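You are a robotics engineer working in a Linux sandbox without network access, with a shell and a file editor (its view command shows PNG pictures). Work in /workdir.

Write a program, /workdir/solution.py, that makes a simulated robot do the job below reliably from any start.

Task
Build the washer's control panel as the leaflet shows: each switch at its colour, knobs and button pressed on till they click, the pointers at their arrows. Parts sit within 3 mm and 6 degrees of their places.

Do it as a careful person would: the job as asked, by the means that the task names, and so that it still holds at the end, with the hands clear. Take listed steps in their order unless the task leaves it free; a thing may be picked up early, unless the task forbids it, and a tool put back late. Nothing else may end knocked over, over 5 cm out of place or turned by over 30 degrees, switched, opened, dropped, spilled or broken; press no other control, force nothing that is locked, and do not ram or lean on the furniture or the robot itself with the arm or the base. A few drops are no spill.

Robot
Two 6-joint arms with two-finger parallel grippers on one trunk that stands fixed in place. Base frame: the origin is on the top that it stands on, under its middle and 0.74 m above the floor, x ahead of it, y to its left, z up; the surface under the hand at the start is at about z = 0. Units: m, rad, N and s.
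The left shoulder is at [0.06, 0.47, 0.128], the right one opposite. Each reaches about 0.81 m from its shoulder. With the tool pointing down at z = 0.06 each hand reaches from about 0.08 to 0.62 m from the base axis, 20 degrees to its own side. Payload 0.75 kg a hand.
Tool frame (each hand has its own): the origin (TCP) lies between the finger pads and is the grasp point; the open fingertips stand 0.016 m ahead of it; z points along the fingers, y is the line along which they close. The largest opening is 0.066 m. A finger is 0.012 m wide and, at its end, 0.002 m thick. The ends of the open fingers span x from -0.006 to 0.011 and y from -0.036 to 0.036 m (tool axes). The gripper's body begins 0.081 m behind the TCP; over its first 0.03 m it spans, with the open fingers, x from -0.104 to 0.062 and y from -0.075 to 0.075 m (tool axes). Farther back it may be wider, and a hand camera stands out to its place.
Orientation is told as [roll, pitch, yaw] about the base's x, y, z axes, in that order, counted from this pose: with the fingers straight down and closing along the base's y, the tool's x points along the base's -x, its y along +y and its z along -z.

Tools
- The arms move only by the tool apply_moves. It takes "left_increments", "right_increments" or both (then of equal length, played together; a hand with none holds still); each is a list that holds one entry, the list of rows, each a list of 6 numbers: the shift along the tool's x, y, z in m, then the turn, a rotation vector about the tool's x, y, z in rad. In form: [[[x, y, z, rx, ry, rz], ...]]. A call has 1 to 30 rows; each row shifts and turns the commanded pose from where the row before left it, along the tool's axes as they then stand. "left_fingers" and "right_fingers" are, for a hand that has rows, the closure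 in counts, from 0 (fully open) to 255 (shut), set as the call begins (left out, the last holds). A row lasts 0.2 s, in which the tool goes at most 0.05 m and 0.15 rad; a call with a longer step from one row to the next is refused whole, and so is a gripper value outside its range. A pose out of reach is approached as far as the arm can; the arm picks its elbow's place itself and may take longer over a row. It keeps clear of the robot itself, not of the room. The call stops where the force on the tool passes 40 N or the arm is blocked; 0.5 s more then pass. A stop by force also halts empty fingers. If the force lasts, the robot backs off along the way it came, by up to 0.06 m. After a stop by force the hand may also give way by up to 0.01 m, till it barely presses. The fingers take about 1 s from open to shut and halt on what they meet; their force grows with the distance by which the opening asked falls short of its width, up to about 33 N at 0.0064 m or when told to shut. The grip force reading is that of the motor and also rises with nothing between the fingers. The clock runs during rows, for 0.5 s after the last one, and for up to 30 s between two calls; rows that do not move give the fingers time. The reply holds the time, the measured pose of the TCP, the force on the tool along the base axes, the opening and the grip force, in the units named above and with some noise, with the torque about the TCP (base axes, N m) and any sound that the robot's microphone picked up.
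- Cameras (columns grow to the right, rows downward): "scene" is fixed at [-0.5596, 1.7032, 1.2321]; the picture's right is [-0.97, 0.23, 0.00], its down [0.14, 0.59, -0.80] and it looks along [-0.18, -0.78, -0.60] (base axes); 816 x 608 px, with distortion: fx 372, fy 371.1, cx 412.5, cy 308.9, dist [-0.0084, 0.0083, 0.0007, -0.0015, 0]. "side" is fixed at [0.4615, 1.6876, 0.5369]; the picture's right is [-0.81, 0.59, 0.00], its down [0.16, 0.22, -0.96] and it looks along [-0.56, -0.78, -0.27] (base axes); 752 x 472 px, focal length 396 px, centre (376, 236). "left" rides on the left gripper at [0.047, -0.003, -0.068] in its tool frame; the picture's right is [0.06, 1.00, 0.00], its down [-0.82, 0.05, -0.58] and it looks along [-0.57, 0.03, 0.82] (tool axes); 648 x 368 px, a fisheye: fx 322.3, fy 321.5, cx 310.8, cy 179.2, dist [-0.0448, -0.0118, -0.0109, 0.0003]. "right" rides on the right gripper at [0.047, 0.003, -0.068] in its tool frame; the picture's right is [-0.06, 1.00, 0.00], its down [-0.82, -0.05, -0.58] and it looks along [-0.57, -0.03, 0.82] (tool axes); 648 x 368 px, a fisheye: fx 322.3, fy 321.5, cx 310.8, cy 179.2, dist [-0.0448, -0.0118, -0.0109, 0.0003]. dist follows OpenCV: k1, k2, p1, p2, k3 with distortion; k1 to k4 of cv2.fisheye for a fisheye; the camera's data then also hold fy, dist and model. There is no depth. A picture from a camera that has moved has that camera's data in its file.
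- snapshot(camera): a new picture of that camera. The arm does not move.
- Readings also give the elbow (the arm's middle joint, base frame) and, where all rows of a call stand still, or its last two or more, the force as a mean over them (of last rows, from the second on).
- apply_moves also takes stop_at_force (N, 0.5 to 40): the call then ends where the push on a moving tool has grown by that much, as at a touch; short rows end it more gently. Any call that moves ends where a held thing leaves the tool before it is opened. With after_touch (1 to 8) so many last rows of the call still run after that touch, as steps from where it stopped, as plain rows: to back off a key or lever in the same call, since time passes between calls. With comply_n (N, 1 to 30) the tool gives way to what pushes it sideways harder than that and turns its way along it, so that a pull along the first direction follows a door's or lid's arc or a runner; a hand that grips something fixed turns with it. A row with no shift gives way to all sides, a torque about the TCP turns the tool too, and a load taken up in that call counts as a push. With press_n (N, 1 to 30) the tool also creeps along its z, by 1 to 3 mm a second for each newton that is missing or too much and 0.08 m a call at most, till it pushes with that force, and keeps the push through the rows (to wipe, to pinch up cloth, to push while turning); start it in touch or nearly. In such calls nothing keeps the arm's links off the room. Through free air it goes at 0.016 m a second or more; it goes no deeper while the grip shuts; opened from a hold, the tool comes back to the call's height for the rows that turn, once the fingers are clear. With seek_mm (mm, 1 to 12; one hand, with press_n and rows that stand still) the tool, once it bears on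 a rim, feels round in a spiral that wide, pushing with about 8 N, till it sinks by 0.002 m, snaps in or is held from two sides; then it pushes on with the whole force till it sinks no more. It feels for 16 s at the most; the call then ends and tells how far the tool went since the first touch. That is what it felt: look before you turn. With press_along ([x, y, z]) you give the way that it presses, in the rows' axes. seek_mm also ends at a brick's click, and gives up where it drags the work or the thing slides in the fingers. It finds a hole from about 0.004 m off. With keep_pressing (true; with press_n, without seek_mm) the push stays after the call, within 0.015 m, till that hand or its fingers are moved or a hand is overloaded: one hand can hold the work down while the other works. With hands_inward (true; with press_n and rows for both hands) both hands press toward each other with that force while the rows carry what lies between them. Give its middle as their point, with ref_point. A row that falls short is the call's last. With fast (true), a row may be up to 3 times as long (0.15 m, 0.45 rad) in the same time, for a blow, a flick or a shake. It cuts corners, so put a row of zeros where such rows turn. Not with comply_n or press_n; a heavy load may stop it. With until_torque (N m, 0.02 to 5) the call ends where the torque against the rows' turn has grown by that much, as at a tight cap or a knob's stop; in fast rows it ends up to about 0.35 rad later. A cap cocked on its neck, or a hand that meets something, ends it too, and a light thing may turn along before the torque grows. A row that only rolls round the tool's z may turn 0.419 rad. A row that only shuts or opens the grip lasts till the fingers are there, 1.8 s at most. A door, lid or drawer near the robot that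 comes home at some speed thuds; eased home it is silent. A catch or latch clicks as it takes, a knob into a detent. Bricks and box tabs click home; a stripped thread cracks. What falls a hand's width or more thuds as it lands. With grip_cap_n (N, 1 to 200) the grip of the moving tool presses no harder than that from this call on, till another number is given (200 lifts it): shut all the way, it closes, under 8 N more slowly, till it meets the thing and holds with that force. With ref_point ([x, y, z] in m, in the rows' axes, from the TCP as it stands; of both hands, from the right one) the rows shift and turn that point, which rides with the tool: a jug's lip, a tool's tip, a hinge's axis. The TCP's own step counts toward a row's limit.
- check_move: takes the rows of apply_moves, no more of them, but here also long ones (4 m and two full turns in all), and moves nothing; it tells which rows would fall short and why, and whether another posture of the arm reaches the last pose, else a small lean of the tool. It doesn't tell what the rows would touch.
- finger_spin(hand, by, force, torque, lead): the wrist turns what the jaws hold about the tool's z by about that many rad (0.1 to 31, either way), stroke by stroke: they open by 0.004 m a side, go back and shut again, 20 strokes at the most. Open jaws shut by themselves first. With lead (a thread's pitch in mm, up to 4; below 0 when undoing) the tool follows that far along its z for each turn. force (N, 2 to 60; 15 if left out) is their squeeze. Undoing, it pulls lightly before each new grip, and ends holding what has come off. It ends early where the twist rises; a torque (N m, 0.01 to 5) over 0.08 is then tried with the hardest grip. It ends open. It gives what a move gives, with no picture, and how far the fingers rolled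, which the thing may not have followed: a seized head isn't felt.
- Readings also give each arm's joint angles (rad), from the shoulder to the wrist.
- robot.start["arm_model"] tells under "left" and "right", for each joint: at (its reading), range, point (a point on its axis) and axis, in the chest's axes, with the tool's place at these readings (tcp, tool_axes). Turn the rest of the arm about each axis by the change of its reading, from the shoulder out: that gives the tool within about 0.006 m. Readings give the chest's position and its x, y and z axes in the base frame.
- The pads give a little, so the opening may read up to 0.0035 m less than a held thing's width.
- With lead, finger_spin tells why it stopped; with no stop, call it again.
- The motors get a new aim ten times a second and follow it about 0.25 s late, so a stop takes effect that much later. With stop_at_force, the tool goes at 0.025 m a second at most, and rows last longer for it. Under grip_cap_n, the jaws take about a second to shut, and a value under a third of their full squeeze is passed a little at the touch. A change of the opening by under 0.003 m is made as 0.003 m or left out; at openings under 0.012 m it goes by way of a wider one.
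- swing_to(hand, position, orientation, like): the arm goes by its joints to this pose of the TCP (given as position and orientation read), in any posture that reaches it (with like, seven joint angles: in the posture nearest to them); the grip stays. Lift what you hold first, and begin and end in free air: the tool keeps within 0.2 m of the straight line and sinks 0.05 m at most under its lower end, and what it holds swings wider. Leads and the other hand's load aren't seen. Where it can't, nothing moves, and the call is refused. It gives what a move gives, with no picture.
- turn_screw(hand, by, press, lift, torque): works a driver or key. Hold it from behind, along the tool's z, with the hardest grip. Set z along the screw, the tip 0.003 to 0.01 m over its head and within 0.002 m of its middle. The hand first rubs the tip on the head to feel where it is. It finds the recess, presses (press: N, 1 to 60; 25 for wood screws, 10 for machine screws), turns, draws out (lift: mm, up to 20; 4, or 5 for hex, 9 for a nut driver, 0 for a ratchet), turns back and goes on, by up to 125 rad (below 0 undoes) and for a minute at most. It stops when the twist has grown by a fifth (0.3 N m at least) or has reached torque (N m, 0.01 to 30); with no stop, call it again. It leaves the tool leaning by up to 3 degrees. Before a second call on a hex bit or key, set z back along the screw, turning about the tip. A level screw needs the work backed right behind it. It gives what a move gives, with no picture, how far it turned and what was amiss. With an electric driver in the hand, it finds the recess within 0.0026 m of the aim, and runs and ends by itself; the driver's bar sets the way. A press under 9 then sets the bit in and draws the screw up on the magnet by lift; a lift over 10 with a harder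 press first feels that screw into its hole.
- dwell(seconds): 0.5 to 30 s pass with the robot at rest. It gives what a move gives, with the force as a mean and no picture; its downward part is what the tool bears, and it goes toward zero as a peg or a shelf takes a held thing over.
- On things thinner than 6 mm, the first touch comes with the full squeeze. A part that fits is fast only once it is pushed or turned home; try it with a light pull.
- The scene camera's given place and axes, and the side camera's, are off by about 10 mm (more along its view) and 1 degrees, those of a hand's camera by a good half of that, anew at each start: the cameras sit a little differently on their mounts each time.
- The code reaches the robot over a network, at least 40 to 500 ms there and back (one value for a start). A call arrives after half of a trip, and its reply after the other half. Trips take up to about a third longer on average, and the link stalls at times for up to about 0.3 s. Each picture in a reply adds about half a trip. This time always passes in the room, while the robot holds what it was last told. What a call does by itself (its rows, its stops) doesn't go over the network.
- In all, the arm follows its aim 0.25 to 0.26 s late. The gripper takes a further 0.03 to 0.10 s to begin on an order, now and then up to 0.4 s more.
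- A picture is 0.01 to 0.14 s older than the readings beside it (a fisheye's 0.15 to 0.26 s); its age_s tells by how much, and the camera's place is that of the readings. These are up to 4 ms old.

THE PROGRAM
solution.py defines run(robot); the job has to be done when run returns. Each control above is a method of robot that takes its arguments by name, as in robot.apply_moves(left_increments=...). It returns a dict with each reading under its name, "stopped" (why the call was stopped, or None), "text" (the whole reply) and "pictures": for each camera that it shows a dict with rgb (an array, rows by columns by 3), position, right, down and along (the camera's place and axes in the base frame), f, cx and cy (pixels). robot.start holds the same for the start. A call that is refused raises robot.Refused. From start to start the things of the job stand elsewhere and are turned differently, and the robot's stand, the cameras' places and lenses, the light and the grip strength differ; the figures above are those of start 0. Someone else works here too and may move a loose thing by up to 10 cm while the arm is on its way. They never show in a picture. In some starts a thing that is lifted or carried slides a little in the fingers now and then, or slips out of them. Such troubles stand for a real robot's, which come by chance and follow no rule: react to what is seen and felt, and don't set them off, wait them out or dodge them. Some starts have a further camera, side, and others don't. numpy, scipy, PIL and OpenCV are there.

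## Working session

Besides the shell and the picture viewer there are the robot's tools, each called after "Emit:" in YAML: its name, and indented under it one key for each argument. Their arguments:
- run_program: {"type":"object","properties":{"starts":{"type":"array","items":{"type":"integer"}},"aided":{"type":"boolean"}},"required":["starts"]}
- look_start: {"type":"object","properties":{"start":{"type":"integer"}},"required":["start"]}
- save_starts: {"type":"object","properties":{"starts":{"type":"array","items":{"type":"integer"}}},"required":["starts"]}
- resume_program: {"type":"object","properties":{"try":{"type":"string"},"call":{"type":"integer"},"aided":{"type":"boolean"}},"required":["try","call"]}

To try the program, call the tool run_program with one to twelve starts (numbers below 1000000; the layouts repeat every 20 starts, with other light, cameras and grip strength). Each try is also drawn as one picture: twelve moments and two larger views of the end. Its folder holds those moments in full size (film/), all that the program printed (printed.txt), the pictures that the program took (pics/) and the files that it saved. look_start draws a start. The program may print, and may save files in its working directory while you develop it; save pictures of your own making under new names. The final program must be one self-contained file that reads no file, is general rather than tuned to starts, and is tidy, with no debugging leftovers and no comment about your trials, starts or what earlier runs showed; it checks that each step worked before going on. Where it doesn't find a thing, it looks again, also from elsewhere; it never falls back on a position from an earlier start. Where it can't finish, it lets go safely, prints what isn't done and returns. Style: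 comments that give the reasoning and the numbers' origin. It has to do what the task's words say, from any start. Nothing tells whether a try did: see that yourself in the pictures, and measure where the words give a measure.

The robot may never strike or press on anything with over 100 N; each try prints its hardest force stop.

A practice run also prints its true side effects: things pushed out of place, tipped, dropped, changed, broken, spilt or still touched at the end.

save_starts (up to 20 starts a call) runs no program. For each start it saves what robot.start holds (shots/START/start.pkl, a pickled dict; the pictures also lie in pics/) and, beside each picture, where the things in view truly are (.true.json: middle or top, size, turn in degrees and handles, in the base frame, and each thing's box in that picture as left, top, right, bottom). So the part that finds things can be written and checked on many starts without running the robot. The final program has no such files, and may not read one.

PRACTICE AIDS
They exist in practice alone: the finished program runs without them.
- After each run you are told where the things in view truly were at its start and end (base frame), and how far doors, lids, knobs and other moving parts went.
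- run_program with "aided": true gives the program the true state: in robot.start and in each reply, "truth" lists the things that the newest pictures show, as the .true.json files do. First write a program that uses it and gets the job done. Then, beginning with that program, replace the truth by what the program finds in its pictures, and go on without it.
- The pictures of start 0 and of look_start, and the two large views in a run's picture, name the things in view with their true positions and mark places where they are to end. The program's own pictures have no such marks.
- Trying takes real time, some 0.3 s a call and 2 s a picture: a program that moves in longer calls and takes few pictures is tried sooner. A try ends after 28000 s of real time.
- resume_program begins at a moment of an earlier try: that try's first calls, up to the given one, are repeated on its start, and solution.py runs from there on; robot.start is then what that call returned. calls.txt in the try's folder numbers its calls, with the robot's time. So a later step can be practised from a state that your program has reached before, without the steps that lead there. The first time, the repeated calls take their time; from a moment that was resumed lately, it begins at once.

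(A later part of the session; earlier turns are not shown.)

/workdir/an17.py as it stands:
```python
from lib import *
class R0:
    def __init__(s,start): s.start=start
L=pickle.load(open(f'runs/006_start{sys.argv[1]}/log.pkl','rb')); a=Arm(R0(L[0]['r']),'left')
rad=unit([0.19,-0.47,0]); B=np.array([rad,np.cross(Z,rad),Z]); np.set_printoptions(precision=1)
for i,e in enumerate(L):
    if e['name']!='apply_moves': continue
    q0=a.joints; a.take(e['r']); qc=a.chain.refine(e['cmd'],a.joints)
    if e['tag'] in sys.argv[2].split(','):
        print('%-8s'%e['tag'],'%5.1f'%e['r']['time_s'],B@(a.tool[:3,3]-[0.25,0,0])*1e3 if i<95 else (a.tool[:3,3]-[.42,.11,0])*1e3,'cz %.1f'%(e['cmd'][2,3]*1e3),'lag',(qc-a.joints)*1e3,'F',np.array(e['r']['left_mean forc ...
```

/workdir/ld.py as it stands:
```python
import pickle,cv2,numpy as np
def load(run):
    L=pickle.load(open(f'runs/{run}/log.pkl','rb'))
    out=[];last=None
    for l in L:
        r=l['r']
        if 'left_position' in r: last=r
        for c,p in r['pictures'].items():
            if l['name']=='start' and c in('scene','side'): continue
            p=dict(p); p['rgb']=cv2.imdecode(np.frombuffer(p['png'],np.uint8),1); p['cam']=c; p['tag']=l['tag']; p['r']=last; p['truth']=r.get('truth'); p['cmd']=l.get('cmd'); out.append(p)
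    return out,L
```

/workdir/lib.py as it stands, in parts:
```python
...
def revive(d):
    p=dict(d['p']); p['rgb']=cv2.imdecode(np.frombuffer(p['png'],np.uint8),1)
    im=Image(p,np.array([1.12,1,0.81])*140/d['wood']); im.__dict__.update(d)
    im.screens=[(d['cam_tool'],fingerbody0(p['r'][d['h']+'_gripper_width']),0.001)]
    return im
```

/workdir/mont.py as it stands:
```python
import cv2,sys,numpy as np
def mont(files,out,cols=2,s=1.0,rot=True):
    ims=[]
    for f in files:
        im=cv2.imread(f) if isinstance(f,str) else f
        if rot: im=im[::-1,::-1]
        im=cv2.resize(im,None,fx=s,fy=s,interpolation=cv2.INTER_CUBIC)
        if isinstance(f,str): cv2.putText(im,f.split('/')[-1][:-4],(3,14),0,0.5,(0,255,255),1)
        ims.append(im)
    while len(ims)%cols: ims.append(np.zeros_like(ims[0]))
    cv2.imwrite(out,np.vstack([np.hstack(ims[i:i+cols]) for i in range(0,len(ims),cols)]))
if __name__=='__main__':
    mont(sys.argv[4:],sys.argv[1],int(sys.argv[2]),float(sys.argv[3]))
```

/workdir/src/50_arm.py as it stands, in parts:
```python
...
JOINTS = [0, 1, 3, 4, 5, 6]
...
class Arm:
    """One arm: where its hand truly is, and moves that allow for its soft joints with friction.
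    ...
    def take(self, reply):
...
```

```bash
cd /workdir && python3 - <<'E'
from lib import *
class R0:
    def __init__(s,start): s.start=start
L=pickle.load(open(f'runs/006_start16/log.pkl','rb')); a=Arm(R0(L[0]['r']),'left'); np.set_printoptions(precision=1)
for i,e in enumerate(L[:45]):
    if e['name']!='apply_moves': continue
    a.take(e['r']); co=np.array(e['r']['left_joint angles'])[JOINTS]
    if e['tag'] in('down','slowdown','back','still'): print(e['tag'],co*1e3,(a.joints-co)*1e3,np.array(e['r']['left_position'])*1e3,np.array(e['r']['left_orientation'])*1e3,np.array(e['r']['left_elbow'])*1e3)
E
python3 an17.py 16 touch,before,press5,press12,press20,after,lift,stopat,seek | sed 's/  */ /g'
```

```text
down [1185.  548. 1140.   -2. 1454.  -33.] [ 0.7 -0.4  1.1  0.1 -0.3  0.1] [250.2   2.  118. ] [    2.     0. -1218.] [138.1 278.1 353.1]
down [1189.  550. 1145.   -3. 1450.  -33.] [-1.1 -3.2  2.5 -0.   0.   0.4] [249.1   2.4 116.5] [    3.     2. -1220.] [138.  278.1 353.1]
down [1189.  550. 1148.   -3. 1449.  -33.] [-0.5 -2.6  3.6 -0.  -2.6 -0.9] [248.7   2.5 115. ] [    3.     3. -1222.] [136.9 278.  353. ]
down [1189.  550. 1141.   -3. 1454.  -33.] [-0.2  0.  -1.3 -0.   0.6 -0.7] [249.    1.4 117.2] [    3.     2. -1222.] [137.  276.8 353.1]
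down [1189.  550. 1143.   -3. 1452.  -33.] [-0.3 -0.5  0.4 -1.   0.5 -0.7] [249.1   1.9 116.4] [    4.     3. -1222.] [137.9 277.1 352.8]
down [1189.  550. 1134.   -3. 1456.  -33.] [-0.7 -0.1  1.8  0.1  0.6 -1.2] [249.4   1.  118.4] [    3.     0. -1222.] [138.2 277.  352.9]
slowdown [1189.  552. 1145.   -3. 1452.  -33.] [-0.1 -1.4  0.2 -1.1 -0.4 -0.4] [248.9   2.1 115.3] [    4.     5. -1222.] [138.1 277.  352.2]
slowdown [1189.  552. 1145.   -3. 1452.  -33.] [ 0.2 -0.3 -0.4 -1.2  1.  -0.1] [248.7   2.2 114.9] [    4.     7. -1222.] [138.1 277.  352.2]
slowdown [1189.  552. 1143.   -3. 1452.  -33.] [ 0.  -1.8  3.6 -1.1 -1.4 -0.3] [248.8   2.2 115.1] [    4.     5. -1222.] [138.1 276.9 352. ]
slowdown [1189.  553. 1140.   -3. 1452.  -33.] [-0.3 -2.5  2.7 -1.  -0.8 -0.6] [249.2   1.5 116.1] [    4.     2. -1222.] [138.1 276.9 352. ]
back [1190.  536. 1168.   -3. 1443.  -21.] [-0.1 -2.1  4.  -1.  -3.5  1.6] [247.    5.4 115.7] [    4.     3. -1209.] [136.1 279.8 355. ]
back [1187.  548. 1148.   -2. 1454.  -30.] [-0.4 -1.8  1.9 -0.1 -0.7  1. ] [249.1   3.7 116.1] [    2.     7. -1215.] [138. 278. 353.]
back [1190.  546. 1152.   -5. 1449.  -21.] [-0.  -0.9  2.1  1.9 -0.9 -2.5] [247.7   3.1 115.4] [    3.     5. -1213.] [137.  278.1 353.2]
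back [1187.  550. 1150.   -2. 1449.  -30.] [-0.7 -1.7  3.1 -0.1 -1.   0.8] [249.3   3.5 114.1] [    2.     7. -1215.] [137.9 278.  353. ]
back [1189.  548. 1154.   -3. 1450.  -28.] [ 1.  -1.5  0.6 -1.2  0.3  1.6] [247.7   3.7 114.6] [    4.     9. -1216.] [136.9 277.8 352.9]
still [1190.  548. 1154.   -3. 1450.  -28.] [ 0.1 -0.8 -0.7 -1.2  0.8  1.8] [247.7   3.5 114.6] [    4.     9. -1216.] [136.9 277.8 352.9]
still [1190.  548. 1152.   -3. 1450.  -28.] [ 0.2 -0.1 -0.2 -1.2  1.7  1.9] [247.7   3.3 114.7] [    4.     9. -1216.] [136.9 277.8 352.9]
still [1190.  548. 1152.   -3. 1450.  -28.] [ 0.5  0.1 -0.6 -1.2  1.8  2.2] [247.6   3.2 114.7] [    4.     9. -1216.] [136.9 277.8 352.9]
still [1190.  550. 1152.   -3. 1450.  -28.] [ 0.8 -2.7  2.1 -1.1 -2.1  2.5] [247.5   3.  114.3] [    4.     7. -1216.] [137.  277.1 353. ]
still [1190.  550. 1150.   -3. 1450.  -28.] [ 0.9 -2.3  3.5 -1.1 -1.8  0.6] [247.5   2.9 114.3] [    4.     7. -1218.] [137.  277.1 353. ]
touch 169.7 [-0.1 2.1 40.5] cz 30.5 lag [ 4. 19.8 -0.2 -3.2 -16.6 6.6] F [ 1.5 -0.8 4.7]
touch 171.0 [-0.1 2. 38.1] cz 29.0 lag [ 3.8 18.6 -1.2 -3.2 -14.4 6.5] F [ 2.1 -1.6 4.6]
touch 172.3 [ 0.1 1.7 36.5] cz 27.5 lag [ 3.7 17.3 0.7 -3.2 -15. 6.4] F [ 2.2 -1.4 4.7]
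touch 173.6 [-0.2 1.8 34.6] cz 26.0 lag [ 3.4 16.5 0.7 -3.2 -16.3 6.1] F [ 1.8 -0.6 3.8]
touch 174.9 [-0.1 1.7 33.9] cz 24.5 lag [ 3.4 18.5 0. -3.2 -15.5 6.1] F [ 1.9 -1.7 4.6]
touch 176.2 [-0.2 1.5 31.7] cz 23.0 lag [ 3. 17.5 -0.6 -3.2 -13.9 5.7] F [ 1.4 -1.7 4.5]
touch 177.5 [-0.2 1.5 30.9] cz 21.5 lag [ 3. 18.4 0.1 -3.2 -15.6 5.7] F [ 1. -0.8 4. ]
touch 178.8 [-0.2 1.4 28.9] cz 20.0 lag [ 2.9 16.3 2.2 -3.2 -17.5 5.6] F [-0.7 1.4 3.6]
touch 180.1 [-0.5 1.4 27.5] cz 18.5 lag [ 2.4 18.6 -1.6 -3.2 -14. 5.2] F [ 2.5 -1.9 4.7]
touch 181.4 [-1. 1.8 26. ] cz 17.0 lag [ 2.3 19.5 -3.2 -3.2 -15.3 5.1] F [ 2.5 -1.8 4.4]
touch 182.7 [-0.9 1.8 24.6] cz 15.5 lag [ 2.4 19.5 -2.8 -3.2 -15.6 5.2] F [ 0.2 -0. 3.9]
touch 184.0 [-0.7 1.8 23. ] cz 14.0 lag [ 2.7 20.3 -4.7 -3.2 -12.6 5.5] F [ 1.7 -2.1 4.7]
touch 185.2 [-0.8 2. 20.6] cz 12.5 lag [ 2.9 17.9 -3.5 -3.2 -14.4 5.7] F [-0.7 0.7 3.7]
touch 186.6 [-0.5 1.6 19.7] cz 11.0 lag [ 2.7 19.8 -4.9 -3.3 -10.9 5.5] F [ 1.1 -0.7 3.7]
touch 187.9 [-0.5 1.3 18.5] cz 9.5 lag [ 2.3 20.2 -4.6 -3.3 -10.6 5.1] F [ 1.8 -2.2 4.5]
touch 189.2 [-0.4 1.4 16.8] cz 8.0 lag [ 2.6 19.4 -3.8 -3.3 -11.6 5.4] F [ 1.8 -1.3 4.7]
touch 190.4 [-0.3 1.4 16.3] cz 6.5 lag [ 2.7 20.6 -2.4 -3.3 -14.2 5.6] F [ 1.4 -1.7 8.4]
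touch 191.8 [-0.3 1.4 16.3] cz 5.0 lag [ 2.7 23.5 -2.2 -3.3 -16.2 5.6] F [-3. 3.5 10. ]
touch 193.0 [-0.3 1.4 16.3] cz 3.5 lag [ 2.7 25.7 -0.8 -3.3 -19.8 5.6] F [-2.9 3.1 11.2]
touch 194.3 [-0.3 1.4 16.3] cz 2.0 lag [ 2.7 27.9 0.5 -3.3 -23.4 5.6] F [-1.6 2.5 14.2]
touch 195.7 [-0.4 1.6 16.2] cz 0.5 lag [ 2.9 30.7 0.4 -3.3 -26.1 5.7] F [ 2. -2.5 18. ]
touch 196.9 [-0.4 1.6 16.3] cz 5.0 lag [ 2.9 24.2 -3.5 -3.3 -15.7 5.7] F [-0.3 -0.4 12.1]
touch 198.2 [-0.4 1.6 16.4] cz 9.5 lag [ 2.9 17.8 -7.8 -3.3 -5.1 5.7] F [-6.1 6.6 3.2]
touch 199.5 [-2.3 2.8 16.5] cz 14.0 lag [ 1.9 10.9 -11. -3.2 -6.9 4.7] F [-8.4 9.2 -0.6]
touch 200.8 [-2.7 3.5 17.6] cz 18.5 lag [ 2.7 4.1 -10.8 -4.2 -7.3 5.8] F [-8. 8.1 -1.6]
touch 202.1 [-3.6 4.5 18.3] cz 23.0 lag [ 2.4 -1.2 -14.9 -3.1 -5. 5.1] F [-6.3 6.2 -3.1]
touch 203.4 [-4.4 5. 19.2] cz 27.5 lag [ 2. -7.5 -16.3 -3.1 -4.2 4.7] F [-4.4 4.7 -4.2]
touch 204.7 [-4.4 4.9 21.8] cz 32.0 lag [ 1.9 -13.4 -12.4 -3.1 -7.2 4.5] F [-3.3 3.2 -4.9]
before 208.5 [-1.5 2.6 27.7] cz 26.0 lag [ 2.7 5.3 -3.6 -3.1 -11.7 5.4] F [ 5.5 -6.1 2.4]
press5 210.4 [-0.4 1.4 17.6] cz 26.0 lag [ 3. -3.5 -23.7 -4.4 32.2 6.2] F [ 3.1 -3.5 3.6]
after 211.7 [-0.4 1.7 16.7] cz 26.0 lag [ 3.4 -5.4 -23.5 -4.3 31.9 6.7] F [ 1. -0.8 4.2]
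lift 213.4 [-5.9 6.9 22.3] cz 56.0 lag [ 2.9 -39.6 -48.3 -4. 43.9 5.8] F [-0.2 0.4 -6.6]
before 217.4 [ 5.5 -5.2 42.7] cz 26.0 lag [ 2. -3.8 65.6 -4.2 -57.9 4.8] F [ 2.3 -2. 4.7]
press12 219.3 [ 6.1 -5.5 16.3] cz 26.0 lag [ 2.4 -37.9 34.6 -4.3 8.2 5.5] F [ 2.8 -1.9 6.2]
after 220.6 [ 6.1 -5.5 16.3] cz 26.0 lag [ 2.4 -37.9 34.6 -4.3 8.2 5.5] F [ 6.8 -6.2 14. ]
lift 222.3 [-0. 0.2 19.4] cz 56.0 lag [ 1.4 -71.6 -0. -3. 31.7 3.9] F [-1.8 2.1 -6.1]
before 226.3 [ 4.7 -4.6 34.7] cz 26.0 lag [ 1.7 -20.3 67.5 -4.1 -58.2 4.5] F [ 5.4 -5. 2.4]
press20 228.2 [ 5.8 -5.6 16.1] cz 26.0 lag [ 1.8 -37.7 33.5 -4.3 9.2 5. ] F [ 1.8 -1.4 9. ]
after 229.5 [ 5.8 -5.6 16.1] cz 26.0 lag [ 1.8 -37.7 33.5 -4.3 9.2 5. ] F [-1. 1.7 21.7]
lift 231.2 [ 1.7 -1.6 18.1] cz 56.0 lag [ 1.3 -73.5 -0.9 -3.1 46.4 3.9] F [-5.4 5.3 -3.9]
before 234.8 [ 3.6 -3.3 34.1] cz 32.0 lag [ 2. -22.6 48.1 -4.2 -36.6 4.8] F [ 6.6 -6. 2.1]Traceback (most recent call last):
  File "/workdir/an17.py", line 10, in <module>
    print('%-8s'%e['tag'],'%5.1f'%e['r']['time_s'],B@(a.tool[:3,3]-[0.25,0,0])*1e3 if i<95 else (a.tool[:3,3]-[.42,.11,0])*1e3,'cz %.1f'%(e['cmd'][2,3]*1e3),'lag',(qc-a.joints)*1e3,'F',np.array(e['r']['left_mean force']))
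                                                                                                                                                                                                  ~~~~~~^^^^^^^^^^^^^^^^^^^
KeyError: 'left_mean force'
```

```bash
cd /workdir && cat c1.py; sed -n 1,30p ch1.py; cat fa1.py | head -12
```

```text
from lib import *
from ch3 import chassis as chassis3
from ch1 import masks
_,v3=pickle.load(open('ch3.pkl','rb'))
class R0:
    def __init__(s,start): s.start=start
def wood2(im):
    px=np.stack(np.meshgrid(np.arange(5,648,8),np.arange(5,368,8)),-1).reshape(-1,2).astype(float)
    ok=im.clear(im.lens.rays(px)*0.3); a=im.sample(px[ok]); ch=(a[:,0]-a[:,2])/(a.sum(1)+30)
    return np.median(a[ch>np.percentile(ch,40)],0)
def prep(run):
    P,L=load(run); A={h:Arm(R0(L[0]['r']),h) for h in('left','right')}; C={}; out=[]
    for p in P:
        h=p['cam']
        if h not in A: continue
        if h not in C: C[h]=calib(p,p['r'],h)
        T0,T1=C[h]; scr=[(T1,fingerbody0(p['r'][h+'_gripper_width']),0.001)]
        im=Image(p); im.screens=scr; w=wood2(im)
        im=Image(p,np.array([1.12,1,0.81])*140/w); im.screens=scr; im.wood=w
        A[h].take(p['r']); im.joints=A[h].joints; im.arm=A[h]; im.cam_tool=T1; im.given=T0; im.base_cam=A[h].tool@inverse(T1); im.p=p; im.tag=p['tag']; im.h=h; im.truth=p['truth']; im.run=run
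        out.append(im)
    return out,A,L
COL=['blue','red','black','yellow','green']
def coarse(im):
    xs=dict(zip(COL,[v3['x%d'%i] for i in range(5)])); pts=[]
    for c,m in masks(im).items():
        n,lab,st,cen=cv2.connectedComponentsWithStats(m.astype(np.uint8))
        for i in range(1,n):
            if st[i,4]<40: continue
            r=im.base_cam[:3,:3]@im.lens.rays(cen[i]); o=im.base_cam[:3,3]
            if r[2]>-0.2: continue
            pts.append((c,o+r*(0.004-o[2])/r[2]))
    out=[]
    for c1,p1 in pts:
        for c2,p2 in pts:
            d=(xs[c2]-xs[c1])*MM
            if d>0 and abs(np.linalg.norm(p2-p1)/d-1)<0.3:
                k=d/np.linalg.norm(p2-p1); o=im.base_cam[:3,3]
                yaw=np.arctan2(*(p2-p1)[1::-1]); out.append(upright(o+k*((p1+p2)/2-o),yaw)@frame(-np.array([(xs[c1]+xs[c2])/2,-31,4])*MM))
    return out
def calibrate(arm,S,mount,pose,z=0):
    def unpack(x):
        arm.offsets=x[:6]*DEG; arm.sag=np.r_[0,x[6:8],0,0,0]*DEG/0.3
        return nudged(mount,x[8:14]*[MM,MM,MM,DEG,DEG,DEG]),nudged(pose,np.r_[x[14:17]*MM,0,0,x[17]*DEG])
    def res(x,raw=False):
        m,p=unpack(x); E=[twist_between(T,m@inverse(arm.pose_at(q))@p) for q,T,W in S]
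        if raw: return np.array([tw(e) for e in E])
        return np.concatenate([W@e for e,(q,T,W) in zip(E,S)]+[x[:6]/[1.5,1,1,4,4,4],x[6:8]/1,x[8:14]/[.4,.4,.7,.4,.4,.4],x[14:]/[1,1,3,0.5]])
    r=least_squares(res,np.zeros(18)); return r.x,res(r.x,True),unpack(r.x)
if __name__=='__main__':
    sh=chassis3(v3); ALL={}
    for st in(1,3,6,16):
        I,A,L=prep(f'004_start{st}'); t=truthT([t for t in L[0]['r']['truth'] if t['name']=='panel chassis'][0])
        for h in A:
            S=[];ms=[]
            for im in I:
                if im.h!=h or im.tag=='wall': continue
                c=[inverse(im.base_cam)@T for T in coarse(im) if np.linalg.norm(T[:3,3]-t[:3,3])<0.08]
                if not c: ms.append(0); continue
                f=max([Fit(im,sh,T,T,weights(15,5),(12,8,5,3,2,2)) for T in c[:6]],key=lambda f:f.size); ms.append(f.match)
                if f.match>0.55 and f.size>80:
                    cov=np.linalg.inv(f.information+weights(30,10))+np.linalg.inv(weights(0.3,0.1)); S.append((im.joints,f.pose,np.linalg.cholesky(np.linalg.inv(cov)).T)); im.ch=f.pose; m0=im.cam_tool
            x,E,(m,p)=calibrate(A[h],S,m0,t)
            print(st,h,len(S),'match',np.array(ms)[:10],'\n  off',x[:6],'sag',x[6:8],'mount',x[8:14],'ch',x[14:],'res',np.sqrt((E**2).mean(0)))
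            for im in I:
                if im.h==h: im.base_cam=A[h].pose_at(im.joints)@inverse(m); im.mount=m; im.chassis=p
        ALL[st]=[{k:(v if k!='p' else {a:b for a,b in v.items() if a!='rgb'}) for k,v in vars(im).items() if k not in('arm','rgb','smooth','lens','screens')} for im in I]; del I
    pickle.dump(ALL,open('c1.pkl','wb'))
from lib import *
COL=['blue','red','black','yellow','green']
names='x0 x1 x3 x4 hw hwg y0 y1 z0 wy0 wy1 wx wz py ph phg pd pz'.split()
v0=dict(x0=-104,x1=-54,x3=54,x4=99,hw=14,hwg=10,y0=-41,y1=-23,z0=4,wy0=-42,wy1=42,wx=128,wz=28,py=0,ph=17,phg=13,pd=16,pz=12,hy=46,hy0=-46,xa=-131,xb=-120,xc=120,xd=131)
def chassis(v,walls=True):
    s=Shape(); xs=[v['x0'],v['x1'],0,v['x3'],v['x4']]
    for c,x in zip(COL,xs):
        h=v['hwg'] if c=='green' else v['hw']
        s.mark([(x-h,v['y0']),(x+h,v['y0']),(x+h,v['y1']),(x-h,v['y1'])],v['z0'],c,count=10)
    for sg in(-1,1):
        y=v['hy'] if sg>0 else v['hy0']; s.edge((-116,y,v['z0']),(116,y,v['z0']),Z,sg*Y,'grey',count=60)
        if walls: s.box((v['xa'] if sg<0 else v['xc'],v['wy0'],v['z0']),(v['xb'] if sg<0 else v['xd'],v['wy1'],v['wz']),'grey',foot=False,count=12)
    for c,x in zip(COL,xs):
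        h=v['phg'] if c=='green' else v['ph']
        s.block((x-h,v['py']-v['pd'],v['z0']),(x+h,v['py']+v['pd'],v['pz']))
    return s.done()
def masks(im):
    s=im.smooth; R,G,B=s[...,0],s[...,1],s[...,2]; L=s.mean(2)+15
    return dict(red=(R-G)/L>0.55,green=((G-R)/L>0.3)&((G-B)/L>0.2),blue=((B-R)/L>0.5)&((B-G)/L>0.3),yellow=((G-B)/L>0.55)&((R-G)/L<0.55))
def coarse(im,v):
    xs=dict(zip(COL,[v['x0'],v['x1'],0,v['x3'],v['x4']])); pts=[]
    for c,m in masks(im).items():
        n,lab,st,cen=cv2.connectedComponentsWithStats(m.astype(np.uint8))
        for i in range(1,n):
            if st[i,4]<60: continue
            r=im.base_cam[:3,:3]@im.lens.rays(cen[i]); o=im.base_cam[:3,3]
            if r[2]>-0.2: continue
            pts.append((c,o+r*(0.004-o[2])/r[2]))
    out=[]
    for c1,p1 in pts:
from bundle import *
v0=dict(x0=-100.14,x1=-47.81,x2=8.47,x3=63.63,x4=108.6,hy=0,hr=5.3,px=132.5,pr=3.5,L=140,f=-42,b=42,li=37.5,lz=21,t=3,ay0=22.5,ay1=29,aw=3.2)
def fascia(v):
    s=Shape(3); t=v['t']; L=v['L']
    for i in range(5):
        x=v['x%d'%i]; s.spot((x,v['hy']),v['hr'],t,'any',12)
        if i<4: s.mark([(x,v['ay0']),(x+v['aw'],v['ay1']),(x-v['aw'],v['ay1'])],t,'teal',count=3)
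    for sg in(-1,1):
        s.spot((sg*v['px'],v['hy']),v['pr'],t,'any',8)
        s.edge((sg*L,v['f'],t),(sg*L,v['li'],t),Z,sg*X,'grey',False,24); s.edge((sg*L,v['f'],0),(sg*L,v['b'],0),-Z,sg*X,'grey',False,24)
        s.edge((sg*L,v['li'],t),(sg*L,v['li'],v['lz']),-Y,sg*X,'grey',False,6); s.edge((sg*L,v['b'],0),(sg*L,v['b'],v['lz']),Y,sg*X,'grey',False,6)
    for y,z,a,b,sharp in((v['f'],t,Z,-Y,False),(v['f'],0,-Z,-Y,False),(v['li'],v['lz'],Z,-Y,True),(v['b'],v['lz'],Z,Y,True),(v['b'],0,-Z,Y,False)):
```

```bash
cd /workdir && cat > t2.py <<'E'
from lib import *
ALL=pickle.load(open('c1.pkl','rb')); ims=[]
for st in (1,3,6):
    S=[d for d in ALL[st] if d['tag']=='survey']
    print(st,[(d['h'],d['base_cam'][:3,3].round(2).tolist()) for d in S])
    for h in('left','right'):
        d=[d for d in S if d['h']==h][0]; im=revive(d); ims.append(np.clip(im.rgb,0,255).astype(np.uint8)[...,::-1])
mont(ims,'v/a.png',2,1.0)
E
python3 t2.py
```

```text
1 [('left', [0.29, 0.38, 0.3]), ('left', [0.29, 0.2, 0.3]), ('right', [0.28, -0.38, 0.29]), ('right', [0.28, -0.2, 0.29])]
3 [('left', [0.29, 0.37, 0.29]), ('left', [0.28, 0.19, 0.29]), ('right', [0.28, -0.37, 0.28]), ('right', [0.28, -0.19, 0.28])]
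6 [('left', [0.29, 0.38, 0.29]), ('left', [0.29, 0.2, 0.29]), ('right', [0.29, -0.38, 0.3]), ('right', [0.29, -0.2, 0.3])]
```

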